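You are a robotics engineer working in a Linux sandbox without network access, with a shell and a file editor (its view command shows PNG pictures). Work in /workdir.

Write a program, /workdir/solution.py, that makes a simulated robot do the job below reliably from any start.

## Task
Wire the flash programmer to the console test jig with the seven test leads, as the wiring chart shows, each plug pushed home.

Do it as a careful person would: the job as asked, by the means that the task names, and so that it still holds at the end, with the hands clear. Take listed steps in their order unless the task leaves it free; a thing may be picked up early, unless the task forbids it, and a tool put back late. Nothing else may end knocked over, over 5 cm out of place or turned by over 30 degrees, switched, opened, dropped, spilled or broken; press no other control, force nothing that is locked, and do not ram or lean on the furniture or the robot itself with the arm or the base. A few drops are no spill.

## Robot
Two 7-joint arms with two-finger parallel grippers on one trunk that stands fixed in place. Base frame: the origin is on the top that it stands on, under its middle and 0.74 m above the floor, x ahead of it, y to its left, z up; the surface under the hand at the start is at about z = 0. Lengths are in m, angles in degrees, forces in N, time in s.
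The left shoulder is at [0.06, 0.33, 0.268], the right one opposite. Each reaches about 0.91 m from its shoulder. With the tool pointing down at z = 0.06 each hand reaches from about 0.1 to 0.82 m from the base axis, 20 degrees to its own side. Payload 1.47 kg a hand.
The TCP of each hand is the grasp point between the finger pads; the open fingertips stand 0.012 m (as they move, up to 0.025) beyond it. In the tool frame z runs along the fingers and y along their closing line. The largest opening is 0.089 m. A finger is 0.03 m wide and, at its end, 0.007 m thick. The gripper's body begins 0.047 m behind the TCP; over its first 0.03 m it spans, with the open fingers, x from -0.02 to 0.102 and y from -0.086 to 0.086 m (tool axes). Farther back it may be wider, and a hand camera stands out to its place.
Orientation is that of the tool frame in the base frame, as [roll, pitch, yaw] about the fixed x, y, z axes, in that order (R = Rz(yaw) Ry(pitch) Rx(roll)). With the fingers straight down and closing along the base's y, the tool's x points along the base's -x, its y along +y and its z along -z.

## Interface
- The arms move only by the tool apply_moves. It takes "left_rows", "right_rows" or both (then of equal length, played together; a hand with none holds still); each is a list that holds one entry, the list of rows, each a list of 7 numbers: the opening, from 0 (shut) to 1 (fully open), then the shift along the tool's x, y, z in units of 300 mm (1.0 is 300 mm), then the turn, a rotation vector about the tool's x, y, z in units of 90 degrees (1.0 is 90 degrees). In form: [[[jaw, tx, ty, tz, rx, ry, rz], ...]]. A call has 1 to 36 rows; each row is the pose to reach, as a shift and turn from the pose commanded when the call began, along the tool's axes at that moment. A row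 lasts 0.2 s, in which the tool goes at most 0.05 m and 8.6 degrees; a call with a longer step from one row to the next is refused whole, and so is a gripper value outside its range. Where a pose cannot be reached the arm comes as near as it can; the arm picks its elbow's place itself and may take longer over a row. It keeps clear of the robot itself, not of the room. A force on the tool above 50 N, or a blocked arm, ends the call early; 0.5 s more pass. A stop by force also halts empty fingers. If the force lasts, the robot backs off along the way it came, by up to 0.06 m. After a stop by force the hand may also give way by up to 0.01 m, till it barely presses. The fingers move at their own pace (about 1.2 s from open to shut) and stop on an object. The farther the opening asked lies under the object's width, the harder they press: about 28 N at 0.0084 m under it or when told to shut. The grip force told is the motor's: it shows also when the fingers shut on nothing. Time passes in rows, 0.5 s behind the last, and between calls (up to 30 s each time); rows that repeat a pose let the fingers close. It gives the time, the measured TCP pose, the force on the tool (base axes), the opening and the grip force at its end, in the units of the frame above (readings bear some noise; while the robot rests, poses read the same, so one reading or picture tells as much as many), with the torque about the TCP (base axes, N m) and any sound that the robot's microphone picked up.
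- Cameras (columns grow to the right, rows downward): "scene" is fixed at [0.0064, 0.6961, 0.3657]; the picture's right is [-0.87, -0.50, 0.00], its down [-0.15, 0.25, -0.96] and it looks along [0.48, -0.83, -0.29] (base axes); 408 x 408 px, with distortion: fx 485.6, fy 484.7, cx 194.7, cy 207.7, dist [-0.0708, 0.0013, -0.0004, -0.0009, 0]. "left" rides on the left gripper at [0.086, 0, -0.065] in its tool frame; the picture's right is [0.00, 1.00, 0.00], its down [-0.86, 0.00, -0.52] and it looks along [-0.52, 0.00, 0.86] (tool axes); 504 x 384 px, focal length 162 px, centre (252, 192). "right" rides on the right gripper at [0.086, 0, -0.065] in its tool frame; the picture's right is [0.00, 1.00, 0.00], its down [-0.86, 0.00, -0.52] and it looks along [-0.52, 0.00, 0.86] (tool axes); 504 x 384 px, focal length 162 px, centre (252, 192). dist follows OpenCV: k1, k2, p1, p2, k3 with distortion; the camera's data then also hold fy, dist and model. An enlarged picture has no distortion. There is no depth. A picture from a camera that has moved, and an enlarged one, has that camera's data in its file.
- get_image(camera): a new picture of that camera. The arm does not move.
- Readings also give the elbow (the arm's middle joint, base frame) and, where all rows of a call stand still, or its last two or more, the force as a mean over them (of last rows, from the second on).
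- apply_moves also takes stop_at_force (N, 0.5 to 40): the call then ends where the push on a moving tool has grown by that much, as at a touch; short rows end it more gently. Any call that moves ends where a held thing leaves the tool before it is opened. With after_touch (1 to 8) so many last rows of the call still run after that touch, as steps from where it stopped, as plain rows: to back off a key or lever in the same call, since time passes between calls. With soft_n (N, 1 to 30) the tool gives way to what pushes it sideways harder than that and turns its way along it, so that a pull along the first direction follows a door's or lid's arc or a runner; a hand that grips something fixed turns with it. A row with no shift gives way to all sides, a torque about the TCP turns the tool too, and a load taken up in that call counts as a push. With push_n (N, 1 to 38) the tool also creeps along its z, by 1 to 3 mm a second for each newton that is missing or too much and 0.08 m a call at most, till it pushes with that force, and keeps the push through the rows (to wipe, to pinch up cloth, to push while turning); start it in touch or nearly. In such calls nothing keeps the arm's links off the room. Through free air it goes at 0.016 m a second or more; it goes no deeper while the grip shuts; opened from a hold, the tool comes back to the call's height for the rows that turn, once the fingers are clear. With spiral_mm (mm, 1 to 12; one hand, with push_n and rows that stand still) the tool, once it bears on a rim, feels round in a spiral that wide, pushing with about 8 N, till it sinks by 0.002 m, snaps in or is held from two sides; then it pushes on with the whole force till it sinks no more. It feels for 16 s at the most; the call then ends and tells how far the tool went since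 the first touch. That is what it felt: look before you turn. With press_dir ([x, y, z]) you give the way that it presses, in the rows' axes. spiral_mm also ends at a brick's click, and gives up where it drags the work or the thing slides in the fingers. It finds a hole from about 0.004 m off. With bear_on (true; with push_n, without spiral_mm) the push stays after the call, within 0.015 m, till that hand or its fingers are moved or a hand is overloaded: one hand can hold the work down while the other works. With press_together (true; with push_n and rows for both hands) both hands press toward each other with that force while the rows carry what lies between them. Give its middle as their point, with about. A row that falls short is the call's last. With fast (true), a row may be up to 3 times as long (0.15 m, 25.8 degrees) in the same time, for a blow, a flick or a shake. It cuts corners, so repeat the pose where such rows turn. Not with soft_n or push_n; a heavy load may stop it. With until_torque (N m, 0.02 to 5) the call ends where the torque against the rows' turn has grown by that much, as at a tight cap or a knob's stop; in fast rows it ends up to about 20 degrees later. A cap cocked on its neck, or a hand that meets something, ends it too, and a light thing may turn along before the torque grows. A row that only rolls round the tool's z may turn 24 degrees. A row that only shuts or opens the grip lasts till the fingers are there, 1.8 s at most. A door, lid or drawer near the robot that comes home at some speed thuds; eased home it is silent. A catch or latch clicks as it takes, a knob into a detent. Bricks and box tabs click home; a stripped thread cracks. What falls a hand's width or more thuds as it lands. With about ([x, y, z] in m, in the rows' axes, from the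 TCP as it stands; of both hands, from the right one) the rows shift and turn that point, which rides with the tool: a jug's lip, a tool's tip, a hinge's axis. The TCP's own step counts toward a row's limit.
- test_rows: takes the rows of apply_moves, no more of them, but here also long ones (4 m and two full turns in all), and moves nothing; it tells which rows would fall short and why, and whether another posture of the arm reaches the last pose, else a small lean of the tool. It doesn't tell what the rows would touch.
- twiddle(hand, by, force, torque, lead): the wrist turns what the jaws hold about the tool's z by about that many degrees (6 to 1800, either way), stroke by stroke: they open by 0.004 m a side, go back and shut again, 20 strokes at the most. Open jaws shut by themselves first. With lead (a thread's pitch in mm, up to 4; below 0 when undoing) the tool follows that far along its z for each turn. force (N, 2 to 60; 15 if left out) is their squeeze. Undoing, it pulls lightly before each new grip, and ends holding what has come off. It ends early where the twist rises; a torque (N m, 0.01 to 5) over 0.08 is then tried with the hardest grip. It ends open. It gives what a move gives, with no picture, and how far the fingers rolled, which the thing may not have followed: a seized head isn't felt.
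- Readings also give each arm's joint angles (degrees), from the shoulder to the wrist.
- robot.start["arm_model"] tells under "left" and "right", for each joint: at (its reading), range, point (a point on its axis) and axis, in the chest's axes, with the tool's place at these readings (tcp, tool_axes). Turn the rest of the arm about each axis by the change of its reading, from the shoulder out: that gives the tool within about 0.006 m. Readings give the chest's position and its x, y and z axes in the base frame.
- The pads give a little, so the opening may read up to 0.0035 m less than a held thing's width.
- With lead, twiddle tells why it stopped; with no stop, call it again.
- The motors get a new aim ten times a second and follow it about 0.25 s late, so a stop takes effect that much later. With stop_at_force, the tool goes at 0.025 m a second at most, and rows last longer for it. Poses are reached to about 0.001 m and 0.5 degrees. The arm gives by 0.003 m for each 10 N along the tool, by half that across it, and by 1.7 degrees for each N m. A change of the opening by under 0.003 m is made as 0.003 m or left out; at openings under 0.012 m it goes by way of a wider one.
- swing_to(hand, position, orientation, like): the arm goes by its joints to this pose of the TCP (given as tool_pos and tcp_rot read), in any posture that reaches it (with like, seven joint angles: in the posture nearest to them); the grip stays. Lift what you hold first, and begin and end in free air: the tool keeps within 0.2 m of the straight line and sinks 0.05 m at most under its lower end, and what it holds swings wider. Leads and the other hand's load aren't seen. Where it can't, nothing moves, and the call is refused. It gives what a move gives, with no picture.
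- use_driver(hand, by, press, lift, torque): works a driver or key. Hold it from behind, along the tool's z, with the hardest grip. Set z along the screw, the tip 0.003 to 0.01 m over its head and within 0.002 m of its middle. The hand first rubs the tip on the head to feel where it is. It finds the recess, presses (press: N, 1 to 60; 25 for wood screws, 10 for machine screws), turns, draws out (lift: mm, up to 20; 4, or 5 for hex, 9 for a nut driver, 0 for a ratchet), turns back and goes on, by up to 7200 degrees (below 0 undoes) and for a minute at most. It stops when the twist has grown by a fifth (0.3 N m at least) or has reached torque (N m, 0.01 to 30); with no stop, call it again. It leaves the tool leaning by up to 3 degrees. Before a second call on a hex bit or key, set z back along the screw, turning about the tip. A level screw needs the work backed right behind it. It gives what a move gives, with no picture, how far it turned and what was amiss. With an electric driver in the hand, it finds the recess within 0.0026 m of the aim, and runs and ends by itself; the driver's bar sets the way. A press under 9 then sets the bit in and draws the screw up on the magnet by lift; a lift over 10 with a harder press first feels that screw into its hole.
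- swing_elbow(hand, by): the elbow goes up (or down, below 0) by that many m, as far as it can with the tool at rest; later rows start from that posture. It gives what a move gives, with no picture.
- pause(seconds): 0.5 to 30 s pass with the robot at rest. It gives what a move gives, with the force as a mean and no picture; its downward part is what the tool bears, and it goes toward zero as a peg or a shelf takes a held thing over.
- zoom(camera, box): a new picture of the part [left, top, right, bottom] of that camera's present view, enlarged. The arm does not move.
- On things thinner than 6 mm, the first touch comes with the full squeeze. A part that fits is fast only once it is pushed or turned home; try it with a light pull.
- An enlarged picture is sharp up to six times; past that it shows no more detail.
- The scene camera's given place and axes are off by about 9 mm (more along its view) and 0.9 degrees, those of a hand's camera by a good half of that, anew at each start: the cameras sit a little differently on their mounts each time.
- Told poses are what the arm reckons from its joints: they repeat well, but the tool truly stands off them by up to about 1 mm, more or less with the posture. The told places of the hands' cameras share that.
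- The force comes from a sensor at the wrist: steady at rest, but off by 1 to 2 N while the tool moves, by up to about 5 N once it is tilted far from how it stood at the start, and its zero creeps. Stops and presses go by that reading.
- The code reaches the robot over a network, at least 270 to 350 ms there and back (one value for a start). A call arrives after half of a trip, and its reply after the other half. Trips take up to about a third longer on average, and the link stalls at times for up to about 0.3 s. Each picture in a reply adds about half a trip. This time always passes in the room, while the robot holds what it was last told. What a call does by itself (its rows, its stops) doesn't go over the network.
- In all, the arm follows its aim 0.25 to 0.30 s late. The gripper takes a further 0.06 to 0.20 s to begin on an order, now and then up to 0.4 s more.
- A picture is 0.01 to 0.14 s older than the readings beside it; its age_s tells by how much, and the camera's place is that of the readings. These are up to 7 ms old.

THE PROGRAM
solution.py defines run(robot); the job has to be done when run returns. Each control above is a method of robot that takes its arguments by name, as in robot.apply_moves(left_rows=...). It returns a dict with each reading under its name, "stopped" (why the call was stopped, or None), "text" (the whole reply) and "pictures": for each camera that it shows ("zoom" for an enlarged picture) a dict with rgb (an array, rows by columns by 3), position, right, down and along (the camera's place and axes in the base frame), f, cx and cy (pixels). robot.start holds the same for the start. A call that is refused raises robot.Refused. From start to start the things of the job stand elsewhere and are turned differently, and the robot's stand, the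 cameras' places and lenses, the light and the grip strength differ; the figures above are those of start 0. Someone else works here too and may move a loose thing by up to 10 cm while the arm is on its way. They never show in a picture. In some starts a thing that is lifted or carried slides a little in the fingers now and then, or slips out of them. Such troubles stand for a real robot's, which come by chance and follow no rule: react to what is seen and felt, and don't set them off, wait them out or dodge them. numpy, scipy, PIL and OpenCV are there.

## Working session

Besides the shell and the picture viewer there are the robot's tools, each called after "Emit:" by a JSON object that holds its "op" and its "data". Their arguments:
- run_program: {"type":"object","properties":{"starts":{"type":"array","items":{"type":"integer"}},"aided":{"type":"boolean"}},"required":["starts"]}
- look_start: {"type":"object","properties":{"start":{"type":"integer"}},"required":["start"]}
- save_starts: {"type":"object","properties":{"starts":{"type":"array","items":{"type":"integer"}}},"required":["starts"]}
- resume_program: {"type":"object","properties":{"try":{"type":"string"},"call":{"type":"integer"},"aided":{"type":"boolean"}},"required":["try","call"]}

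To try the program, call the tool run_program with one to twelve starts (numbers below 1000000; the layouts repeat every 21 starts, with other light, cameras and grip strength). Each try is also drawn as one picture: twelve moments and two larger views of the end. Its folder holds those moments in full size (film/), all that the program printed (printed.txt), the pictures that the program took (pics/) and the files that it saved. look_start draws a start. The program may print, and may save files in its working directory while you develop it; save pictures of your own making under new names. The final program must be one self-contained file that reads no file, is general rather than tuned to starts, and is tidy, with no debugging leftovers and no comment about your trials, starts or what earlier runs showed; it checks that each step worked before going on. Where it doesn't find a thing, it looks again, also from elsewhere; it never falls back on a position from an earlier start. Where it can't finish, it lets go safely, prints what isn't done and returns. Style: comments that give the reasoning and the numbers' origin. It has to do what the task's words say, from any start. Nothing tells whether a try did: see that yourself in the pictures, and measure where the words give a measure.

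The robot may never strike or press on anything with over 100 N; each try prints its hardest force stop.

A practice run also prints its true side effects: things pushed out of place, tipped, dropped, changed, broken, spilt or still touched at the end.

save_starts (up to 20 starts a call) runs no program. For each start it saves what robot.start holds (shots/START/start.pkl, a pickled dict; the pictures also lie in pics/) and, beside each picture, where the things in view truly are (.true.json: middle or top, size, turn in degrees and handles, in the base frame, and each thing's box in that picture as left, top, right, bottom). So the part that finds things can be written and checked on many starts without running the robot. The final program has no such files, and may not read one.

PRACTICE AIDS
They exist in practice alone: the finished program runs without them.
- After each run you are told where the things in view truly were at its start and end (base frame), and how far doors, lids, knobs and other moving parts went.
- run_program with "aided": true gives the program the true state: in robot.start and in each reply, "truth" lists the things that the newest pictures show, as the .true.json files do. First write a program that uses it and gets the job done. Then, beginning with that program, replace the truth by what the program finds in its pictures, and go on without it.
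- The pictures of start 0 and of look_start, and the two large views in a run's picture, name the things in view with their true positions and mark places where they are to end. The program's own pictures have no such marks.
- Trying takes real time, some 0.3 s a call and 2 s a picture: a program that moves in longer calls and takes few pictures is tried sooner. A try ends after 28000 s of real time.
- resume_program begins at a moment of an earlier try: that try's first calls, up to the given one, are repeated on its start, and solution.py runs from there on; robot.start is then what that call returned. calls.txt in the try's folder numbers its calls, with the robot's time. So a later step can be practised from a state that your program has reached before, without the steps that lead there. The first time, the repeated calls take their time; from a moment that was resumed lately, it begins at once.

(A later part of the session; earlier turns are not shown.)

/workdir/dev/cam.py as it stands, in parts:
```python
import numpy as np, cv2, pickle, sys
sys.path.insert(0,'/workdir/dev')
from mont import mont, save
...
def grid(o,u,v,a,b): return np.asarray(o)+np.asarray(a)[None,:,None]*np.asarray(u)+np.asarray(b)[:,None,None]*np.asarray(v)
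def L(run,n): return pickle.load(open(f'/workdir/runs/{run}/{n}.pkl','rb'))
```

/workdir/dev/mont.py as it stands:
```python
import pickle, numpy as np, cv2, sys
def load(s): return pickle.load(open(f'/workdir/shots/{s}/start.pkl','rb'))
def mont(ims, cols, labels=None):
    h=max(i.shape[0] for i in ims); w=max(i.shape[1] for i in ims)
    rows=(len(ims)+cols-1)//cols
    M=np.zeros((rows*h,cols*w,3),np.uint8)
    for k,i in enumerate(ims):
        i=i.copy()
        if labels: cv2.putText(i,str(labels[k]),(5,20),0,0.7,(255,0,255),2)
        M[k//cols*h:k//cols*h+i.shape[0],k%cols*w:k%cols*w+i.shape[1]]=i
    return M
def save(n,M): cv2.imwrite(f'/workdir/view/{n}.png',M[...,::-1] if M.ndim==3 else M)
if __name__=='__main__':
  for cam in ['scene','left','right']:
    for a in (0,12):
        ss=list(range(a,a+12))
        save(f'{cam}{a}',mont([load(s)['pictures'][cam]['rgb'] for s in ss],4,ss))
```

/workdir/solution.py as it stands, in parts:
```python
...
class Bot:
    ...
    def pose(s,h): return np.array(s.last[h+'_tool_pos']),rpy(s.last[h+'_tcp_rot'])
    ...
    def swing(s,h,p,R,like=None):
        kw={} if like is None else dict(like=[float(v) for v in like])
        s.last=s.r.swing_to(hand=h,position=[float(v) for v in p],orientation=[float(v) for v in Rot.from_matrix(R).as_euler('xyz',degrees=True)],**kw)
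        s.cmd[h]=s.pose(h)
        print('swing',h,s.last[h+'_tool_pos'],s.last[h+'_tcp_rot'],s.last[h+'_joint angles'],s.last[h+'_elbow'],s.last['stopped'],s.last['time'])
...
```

View /workdir/view/v.png

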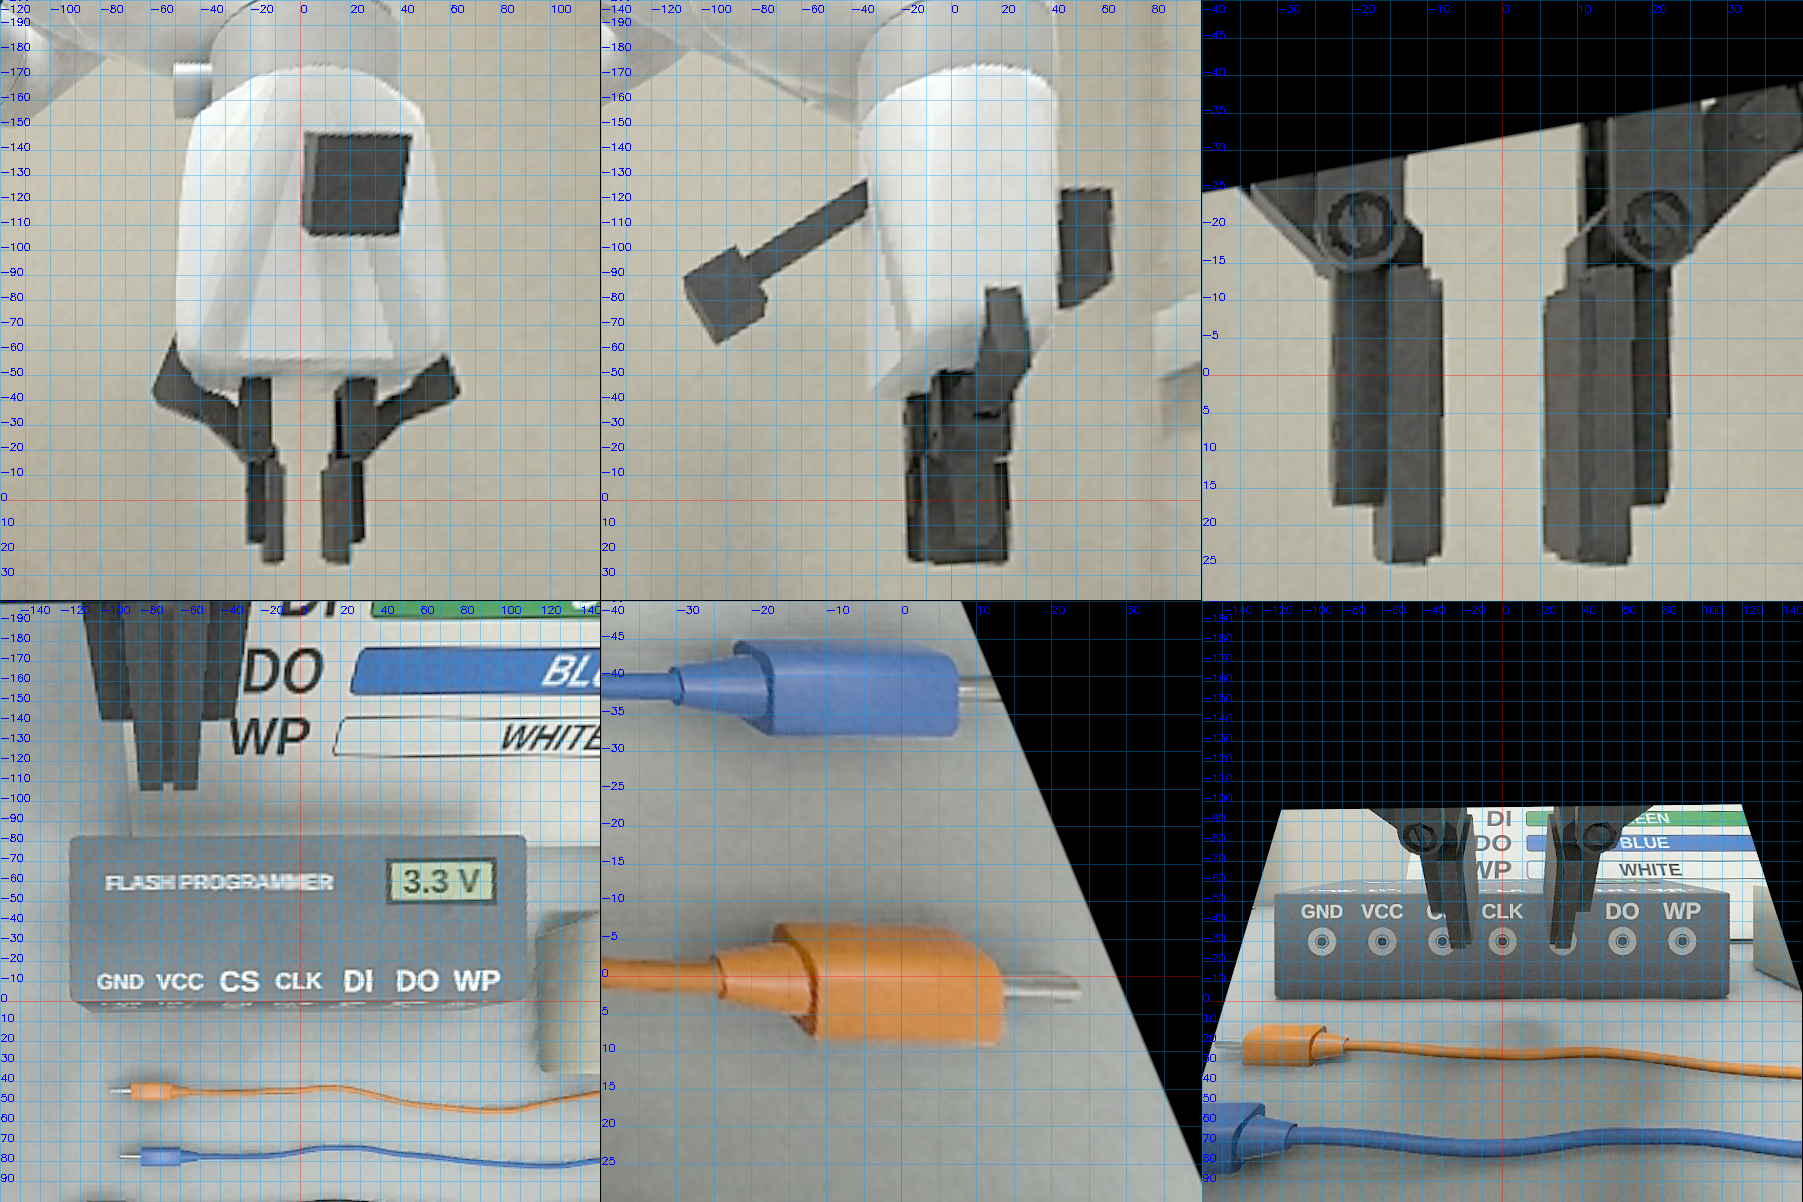

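```bash
cd /workdir; df -h . | tail -1; mkdir -p parts; cat > parts/10_head.py <<'E'
"""Wire the flash programmer to the console test jig with the seven test leads.

The robot finds the two rows of sockets, corrects its hand cameras on them and
reads the wiring chart.  Then it repeats: look over the bench, take a plug that
lies free (or first draw one out by its cable), push it home and check it.
The left hand serves the programmer and the right hand the jig.

Lengths are in m, forces in N and angles in degrees, in the base frame.
"""
from dataclasses import dataclass

import cv2
import numpy as np
from scipy import ndimage
from scipy.optimize import least_squares, linear_sum_assignment, minimize
from scipy.spatial.transform import Rotation

HANDS = ("left", "right")
SIDE = {"left": 1, "right": -1}
OTHER = {"left": "right", "right": "left"}
UP = np.array([0.0, 0.0, 1.0])

# Both boxes, as measured in rectified pictures.
SOCKETS = 7
SOCKET_PITCH = 0.030
SOCKET_Z = 0.030
BOX_HALF_LENGTH = 0.114
BOX_DEPTH = 0.082
BOX_TOP = 0.055

# A plug, along its axis from the middle of its square body, measured likewise.
PLUG_HALF_WIDTH = 0.0055
BODY_HALF_LENGTH = 0.012
PIN_TIP = 0.026
CONE_END = -0.022
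CABLE_RADIUS = 0.0016
CABLE_LENGTH = 0.42

# The gripper, from the robot's data sheet.
FULL_OPENING = 0.089
FINGERTIP = 0.025           # beyond the TCP when the fingers are nearly shut


class Trouble(Exception):
    """A step did not go as it should; the text says what was seen or felt."""


# ---------------------------------------------------------------- geometry

def heading(yaw):
    return np.array([np.cos(np.radians(yaw)), np.sin(np.radians(yaw)), 0.0])


def bearing(vector):
    return np.degrees(np.arctan2(vector[..., 1], vector[..., 0]))


def wrap(angle):
    return (angle + 180) % 360 - 180


def at_height(point, z):
    return np.array([point[0], point[1], z])


def tool_down(yaw=0.0, pitch=0.0, roll=0.0):
    """Fingers down, the camera looking towards yaw; pitch leans the fingers that way, roll to the left of it."""
    turn = Rotation.from_euler("ZYX", [yaw, -pitch, roll], degrees=True)
    return turn.as_matrix() @ np.diag([-1.0, 1.0, -1.0])


def lattice(origin, across, down, columns, rows):
    """Points of a plane, laid out as the pixels of a picture."""
    return origin + columns[None, :, None] * across + rows[:, None, None] * down


def span(half, step):
    count = int(round(half / step))
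    return np.arange(-count, count + 1) * step


class View:
    """A picture with its camera.  mount is the camera's shift and turn (rad) off its told place."""

    def __init__(self, picture, mount):
        self.picture = picture
        self.rgb = picture["rgb"]
        told = Rotation.from_matrix(np.column_stack([picture[k] for k in ("right", "down", "along")]))
        self.position = np.asarray(picture["position"]) + told.apply(mount[:3])
        self.axes = (told * Rotation.from_rotvec(mount[3:])).as_matrix()
        self.focal = picture["f"]
        self.centre = np.array([picture["cx"], picture["cy"]]) - 0.5

    def project(self, points):
        local = (points - self.position) @ self.axes
        return local[..., :2] / np.maximum(local[..., 2:], 1e-3) * self.focal + self.centre

    def on_level(self, pixels, z):
        """Where the rays of these pixels meet the height z."""
        flat = (np.asarray(pixels, float) - self.centre) / self.focal
        rays = np.concatenate([flat, np.ones(flat.shape[:-1] + (1,))], -1) @ self.axes.T
        return self.position + rays * (z - self.position[2]) / rays[..., 2:]

    def sample(self, points, image=None):
        """The picture (or an image of its size) at a lattice of points; zero outside."""
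        pixels = self.project(points).astype(np.float32)
        image = self.rgb if image is None else image
        return cv2.remap(image, pixels[..., 0], pixels[..., 1], cv2.INTER_LINEAR)

    def grey(self, points):
        return self.sample(points).mean(2, dtype=np.float32)


def best_match(image, template):
    """Best correlation of a template, and its place in pixels off the image's middle (right, down)."""
    scores = cv2.matchTemplate(image, template, cv2.TM_CCOEFF_NORMED)
    _, score, _, (column, row) = cv2.minMaxLoc(scores[1:-1, 1:-1])
    offset = []
    for index, size, (before, peak, after) in ((column, scores.shape[1], scores[row + 1, column:column + 3]),
                                               (row, scores.shape[0], scores[row:row + 3, column + 1])):
        fraction = (after - before) / (2 * max(2 * peak - before - after, 1e-6))
        offset.append(index + 1 + np.clip(fraction, -1, 1) - (size - 1) / 2)
    return score, np.array(offset)


E
cat > parts/20_arm.py <<'E'
# ---------------------------------------------------------------- arms

# The robot does not keep its links off the room, and a wall may stand beside the
# bench: the elbows stay within this distance of the robot's middle plane.
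ELBOW_LIMIT = 0.47


class Arm:
    """One arm with its gripper and hand camera."""

    def __init__(self, robot, hand, sounds):
        self.robot, self.hand, self.side, self.sounds = robot, hand, SIDE[hand], sounds
        model = robot.start["arm_model"][hand]
        chest = np.array(robot.start["chest position"])
        self.model_joints = np.array(model["at"])
        self.model_points = np.array(model["point"]) + chest
        self.model_axes = np.array(model["axis"])
        self.model_tool = np.array(model["tcp"]) + chest, np.array(model["tool_axes"]).T
        self.limits = np.array(model["range"]).T
        self.shoulder = at_height(self.model_points[0], 0)
        self.mount = np.zeros(6)
        self.take_readings(robot.start)
        self.opening = self.width

    def take_readings(self, reply):
        def reading(name):
            return reply[f"{self.hand}_{name}"]
        self.position = np.array(reading("tool_pos"))
        self.axes = Rotation.from_euler("xyz", reading("tcp_rot"), degrees=True).as_matrix()
        self.joints = np.array(reading("joint angles"))
        self.width = reading("grip_width")
        self.force = np.array(reply.get(f"{self.hand}_mean force", reading("wrist_force")))
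        self.stopped = reply["stopped"]
        self.heard = str(reply.get("heard", ""))
        if self.heard:
            self.sounds.append(self.heard)
        self.aim = self.position, self.axes

    def look(self, box):
        return View(self.robot.zoom(camera=self.hand, box=list(box))["pictures"]["zoom"], self.mount)

    def forward(self, joints):
        """The tool's pose, and a point and the direction of each joint's axis."""
        turns = Rotation.from_rotvec(self.model_axes * np.radians(joints - self.model_joints)[:, None]).as_matrix()
        turn, shift, points, axes = np.eye(3), np.zeros(3), [], []
        for step, point, axis in zip(turns, self.model_points, self.model_axes):
            points.append(turn @ point + shift)
            axes.append(turn @ axis)
            shift, turn = shift + turn @ (point - step @ point), turn @ step
        return turn @ self.model_tool[0] + shift, turn @ self.model_tool[1], np.array(points), np.array(axes)

    def inverse(self, joints, position, axes, rounds=4):
        """The least change of the joints that reaches a pose, which is how the robot chooses too."""
        for _ in range(rounds):
            tool, tool_axes, points, directions = self.forward(joints)
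            error = np.r_[position - tool, Rotation.from_matrix(axes @ tool_axes.T).as_rotvec()]
            if np.linalg.norm(error) < 0.002:
                break
            jacobian = np.vstack([np.cross(directions, tool - points).T, directions.T])
            for _ in range(2):      # the second time without joints that would pass their limits
                change = np.degrees(jacobian.T @ np.linalg.solve(jacobian @ jacobian.T + 1e-4 * np.eye(6), error))
                jacobian = jacobian * ((joints + change > self.limits[0]) & (joints + change < self.limits[1]))
            joints = joints + change * min(1, 20 / max(np.abs(change).max(), 1e-6))
        return joints

    def check_elbow(self, poses):
        joints = self.joints
        allowed = max(ELBOW_LIMIT, abs(self.forward(joints)[2][3, 1]) + 0.01)
        for position, axes, _ in poses:
            joints = self.inverse(joints, position, axes)
            if abs(self.forward(joints)[2][3, 1]) > allowed:
                raise Trouble(f"the {self.hand} elbow would swing out too far")

    def move(self, *legs, loaded=False, **options):
        """Go through the legs in one call.

        Rows count from the pose last commanded.  In free air that is the measured pose; a loaded
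        arm is bent away from it, so there the last aim is used.
        """
        origin, origin_axes = self.aim if loaded else (self.position, self.axes)
        position, axes, opening, poses = origin, origin_axes, self.opening, []
        for leg in legs:
            shift = np.zeros(3) if leg.position is None else leg.position - position
            turn = np.zeros(3) if leg.axes is None else Rotation.from_matrix(leg.axes @ axes.T).as_rotvec()
            opening = opening if leg.opening is None else leg.opening
            count = int(max(np.linalg.norm(shift) / leg.step, np.degrees(np.linalg.norm(turn)) / 8.2)) + 1
            for part in [*np.arange(1, count + 1) / count, *[1] * leg.rest]:
                poses.append((position + part * shift, Rotation.from_rotvec(part * turn).as_matrix() @ axes, opening))
            position, axes, _ = poses[-1]
        self.check_elbow(poses)
        for first in range(0, len(poses), 36):
            batch = poses[first:first + 36]
            rows = [np.r_[min(gap / FULL_OPENING, 1), (place - origin) @ origin_axes / 0.3,
                          Rotation.from_matrix(origin_axes.T @ turned).as_rotvec(degrees=True) / 90].tolist()
                    for place, turned, gap in batch]
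            self.take_readings(self.robot.apply_moves(**{f"{self.hand}_rows": [rows]}, **options))
            origin, origin_axes, self.opening = batch[-1]
            if self.stopped:
                return
            self.aim = origin, origin_axes

    def travel(self, *legs, **options):
        """A move through free air, which has to arrive."""
        self.move(*legs, **options)
        if self.stopped:
            raise Trouble(self.stopped)
        if np.linalg.norm(self.position - self.aim[0]) > 0.008:
            raise Trouble(f"the {self.hand} hand fell short of its aim")

    def elbow_up(self, position, axes):
        """The joints that reach a pose with the elbow straight over the line from shoulder to hand."""
        swing = -self.side * bearing(position - self.shoulder)
        return self.inverse(np.array([swing, -10, 0, 130, 0, 60, -150.0]), position, axes, rounds=30)

    def swing(self, position, axes):
        """Go to a pose by the joints, into the posture with the elbow up."""
        angles = Rotation.from_matrix(axes).as_euler("xyz", degrees=True)
        self.take_readings(self.robot.swing_to(hand=self.hand, position=position.tolist(), orientation=angles.tolist(),
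                                               like=self.elbow_up(position, axes).tolist()))


@dataclass
class Leg:
    """A straight part of a move.  What is None stays as it is; rest counts rows of standing still."""
    position: np.ndarray = None
    axes: np.ndarray = None
    opening: float = None
    step: float = 0.045
    rest: int = 0


E
cat > parts/30_box.py <<'E'
# ---------------------------------------------------------------- boxes

# Brightness of a socket against the distance from its middle (mm): a bright ring on the
# dark programmer, a black one on the cream jig, each round a dark hole.
RING_RADII = [0, 2.0, 2.2, 3.6, 3.8, 6.9, 7.1]
RING_SHADES = {"programmer": [0, 0, 0.5, 0.5, 1, 1, 0.15], "jig": [0.1, 0.1, 0.6, 0.6, 0, 0, 1]}
FACE_STEP = 0.00025         # pixel size of a rectified front face
LABEL_RISE = 0.0148         # a socket's name stands this far over it


def ring_template(name, step, half=0.0085):
    offsets = span(half, step) * 1000
    shades = np.interp(np.hypot(*np.meshgrid(offsets, offsets)), RING_RADII, RING_SHADES[name])
    return cv2.GaussianBlur(shades.astype(np.float32), (0, 0), 1.5)


class Box:
    """The programmer or the jig.  pose is x, y of its middle socket and the yaw in which plugs go in."""

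    def __init__(self, name, pose):
        self.name, self.pose = name, np.array(pose, float)
        self.labels = []

    @property
    def inward(self):
        return heading(self.pose[2])

    @property
    def rightward(self):
        return heading(self.pose[2] - 90)

    def socket(self, index):
        """The mouth of a socket, counted from the left."""
        return at_height(self.pose, SOCKET_Z) + (index - SOCKETS // 2) * SOCKET_PITCH * self.rightward

    def face(self, middle, half_width, half_height):
        return lattice(middle, self.rightward, -UP, span(half_width, FACE_STEP), span(half_height, FACE_STEP))

    def spot(self, view, middle, template, reach):
        """Search the face round a point for a template: the score, and the point where it lies."""
        half_height, half_width = (np.array(template.shape) - 1) / 2 * FACE_STEP + reach
        score, (right, down) = best_match(view.grey(self.face(middle, half_width, half_height)), template)
        return score, middle + (right * self.rightward - down * UP) * FACE_STEP

    def sight_rings(self, view, reach=0.011):
        """(index, height over the socket, pixel) for each empty socket in plain view."""
        template = ring_template(self.name, FACE_STEP)
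        found = [(index, *self.spot(view, self.socket(index), template, reach)) for index in range(SOCKETS)]
        return [(index, 0.0, view.project(point)) for index, score, point in found if score > 0.84]

    def misses(self, view, sightings):
        """How far, in pixels, the sightings lie from where this pose puts them."""
        points = np.array([self.socket(index) + rise * UP for index, rise, _ in sightings])
        return view.project(points) - np.array([pixel for _, _, pixel in sightings])


def find_box(view, name):
    """Find a row of seven sockets anywhere in a picture, or return None.

    The picture is laid on upright planes at several distances, where rings come out round; as
    their height is known, each ring found gives a place on the bench.
    """
    step, rings = 0.0006, []
    template = ring_template(name, step)
    for x in np.arange(0.10, 0.38, 0.015) + view.position[0]:
        plane = lattice(np.array([x, view.position[1], SOCKET_Z]), heading(-90), -UP, span(0.33, step), span(0.02, step))
        scores = cv2.matchTemplate(view.grey(plane), template, cv2.TM_CCOEFF_NORMED)
        for row, column in np.argwhere((scores > 0.55) & (scores == ndimage.maximum_filter(scores, 15))):
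            point = plane[row + len(template) // 2, column + len(template) // 2]
            rings.append((scores[row, column], view.on_level(view.project(point), SOCKET_Z)))
    kept = []
    for score, point in sorted(rings, key=lambda ring: -ring[0]):
        if all(np.linalg.norm(point - other) > 0.006 for _, other in kept):
            kept.append((score, point))
    scores, points = np.array([score for score, _ in kept]), np.array([point for _, point in kept])
    best_score, best = 0.7, None
    for left in points:
        for right in points:
            yaw = wrap(bearing(right - left) + 90)
            # Before the camera is corrected the row's length is true to about a tenth.
            if abs(yaw) < 35 and abs(np.linalg.norm(right - left) / (SOCKETS - 1) / SOCKET_PITCH - 1) < 0.1:
                near = np.linalg.norm(np.linspace(left, right, SOCKETS)[:, None] - points, axis=2) < 0.003
                row = (near * scores).max(1)
                if row.min() > 0 and row.mean() > best_score:
                    best_score, best = row.mean(), Box(name, [*(left + right)[:2] / 2, yaw])
    return best


def fit_mount(box, mount, shots):
    """Fit the box's pose and the camera's mount to the rings of several (picture, sightings).

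    Returns both and the scatter in pixels.  A weak pull towards the told mount, which is good to
    some 5 mm and 0.01 rad, settles what few pictures leave open.
    """
    def misses(values):
        trial = Box(box.name, values[:3])
        parts = [trial.misses(View(picture, values[3:]), sightings).ravel() for picture, sightings in shots]
        return np.concatenate(parts + [values[3:6] / 0.008, values[6:] / 0.012])

    fit = least_squares(misses, np.r_[box.pose, mount], loss="soft_l1", x_scale=[1e-3, 1e-3, 0.3] + [2e-3] * 6)
    return fit.x[:3], fit.x[3:], np.sqrt(np.mean(fit.fun[:-6] ** 2))


E
cat > dev/rec.py <<'E'


# ---- development recorder (not part of the final program)
import time as _time, builtins as _b
_log = open('log.txt', 'w')
np.set_printoptions(precision=4, suppress=True, linewidth=200)
def note(*a):
    _log.write(' '.join(('%.4f' % x if isinstance(x, (float, np.floating)) else str(x)) for x in a) + '\n'); _log.flush()
def print(*a):
    note('PRINT', *a)
    if str(a[0]).startswith(('Not', 'All')): _b.print(*a)
class _Rec:
    def __init__(s, r): s._r = r; s.start = r.start; s.Refused = r.Refused; s.n = 0; s.pics = 0; s.t0 = _time.time(); s.cpu = _time.process_time()
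    def __getattr__(s, name):
        f = getattr(s._r, name)
        def g(**kw):
            c = _time.process_time() - s.cpu
            try: r = f(**kw)
            except s._r.Refused as e:
                note('  REFUSED', name, str(e)[:300]); raise
            s.n += 1; s.cpu = _time.process_time()
            if name in ('zoom', 'get_image'):
                note(f'  #{s.n} pic {s.pics} {kw["camera"]} {kw.get("box")} cpu {c:.1f}'); s.pics += 1
            elif 'time' in r:
                h = kw.get('hand') or ('left' if 'left_rows' in kw else 'right')
                ex = [l for l in r['text'].split('\n') if not l.startswith(('left_', 'right_', 'chest', 'time', 'left joints', 'right joints', 'stops so'))]
                note(f'  #{s.n} {name[:5]} {h[0]} t={r["time"]} real={_time.time()-s.t0:.0f} cpu {c:.1f}', r[h+'_tool_pos'], r[h+'_tcp_rot'], 'F', r.get(h+'_mean force', r[h+'_wrist_force']), 'w', r[h+'_grip_width'], 'el', r[h+'_elbow'][1], 'j7', r[h+'_joint angles'][6], [e[:110] for e in ex] or '')
            return r
        return g
_run = run
def run(robot):
    try: _run(_Rec(robot))
    except BaseException:
        import traceback; note(traceback.format_exc()); raise
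E
cat > dev/t1.py <<'E'
def run(robot):
    sounds=[]; arms={h:Arm(robot,h,sounds) for h in HANDS}
    park={h:(np.array([0.373,SIDE[h]*0.21,0.30]),tool_down(0,-10)) for h in HANDS}
    for h in HANDS: arms[h].swing(*park[h])
    boxes={}
    for h,name in (('right','jig'),('left','programmer')):
        a=arms[h]
        a.travel(Leg(np.array([0.36,a.side*0.135,0.16]),tool_down(0,20),0.0,rest=1))
        box=find_box(a.look([84,50,420,306]),name); note(name,box and box.pose)
        if box is None:
            a.swing(*park[h]); continue
        boxes[h]=box; shots=[]
        for yaw,pitch,back,z in [(0,22,0.03,0.105),(0,0,0.0,0.10),(45,10,0.0,0.11),(-12,12,0.04,0.14)]:
            y=box.pose[2]*0+a.side*yaw
            a.travel(Leg(at_height(box.socket(3)-back*heading(y),z),tool_down(y,pitch),rest=1))
            v=a.look([126,96,378,288]); s=box.sight_rings(v); shots.append((v.picture,s))
            box.pose,a.mount,sc=fit_mount(box,a.mount,shots); note('CAL',h,len(s),box.pose,a.mount,sc)
        if h=='left':
            a.travel(Leg(np.array([box.pose[0]+0.05,box.pose[1]-0.10,0.28]),tool_down(0,28),rest=1))
            a.look([126,70,378,262])
        a.swing(*park[h])
    for h in HANDS: arms[h].look([94,0,410,240])
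E
cat > dev/h.py <<'E'
import sys,glob,json,pickle,os,re,time
sys.path.insert(0,'/workdir/dev')
from mont import mont,save
import numpy as np, cv2
np.set_printoptions(precision=4,suppress=True,linewidth=200)
def note(*a):
    if os.environ.get('NOTE'): print(*a)
for _f in sorted(glob.glob('/workdir/parts/*.py')): exec(compile(open(_f).read(),_f,'exec'))
def L(run,n): return pickle.load(open(f'/workdir/runs/{run}/{n}.pkl','rb'))
def picfiles(run): return sorted([f for f in glob.glob(f'/workdir/runs/{run}/pics/*.png') if not os.path.basename(f).startswith('000_')],key=lambda f:int(os.path.basename(f).split('_')[0]))
def P(run,k):
    f=picfiles(run)[k]; d=json.load(open(f[:-4]+'.json')); d['rgb']=np.ascontiguousarray(cv2.imread(f)[...,::-1]); return d
def arr(s): return np.array([float(x) for x in s.replace(',',' ').split()])
def cal(run):
    out={}
    for l in open(f'/workdir/runs/{run}/log.txt'):
        if l.startswith('CAL'):
            a=re.findall(r'\[([^\]]*)\]',l); out[l.split()[1]]=(arr(a[0]),arr(a[1]))
    return out
E
cat > /tmp/a.py <<'E'
from dev.h import *
for run,n,name in [('003_start0','b','jig'),('004_start0','left1','programmer'),('004_start0','left0','programmer'),('007_start0','left','programmer'),('007_start21','left','programmer'),('007_start42','right','jig'),('007_start21','right','jig')]:
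    t=time.time(); b=find_box(View(L(run,n),np.zeros(6)),name); print(run,n,b and b.pose,time.time()-t)
E
python3 /tmp/a.py; cat parts/*.py dev/t1.py dev/rec.py > solution.py
```

```text
/dev/vda        252G  1.6G   80G   2% /
003_start0 b [ 0.4222 -0.2168  1.3332] 0.4769623279571533
004_start0 left1 [ 0.4562  0.0568 -0.4883] 0.5052638053894043
004_start0 left0 None 0.2613332271575928
007_start0 left [ 0.4594  0.0637 -4.5117] 0.24429631233215332
007_start21 left [ 0.4622  0.0548 -4.6405] 0.26770949363708496
007_start42 right [ 0.4308 -0.2256  5.7848] 0.2639033794403076
007_start21 right [ 0.4231 -0.2247  6.3558] 0.38103437423706055
```

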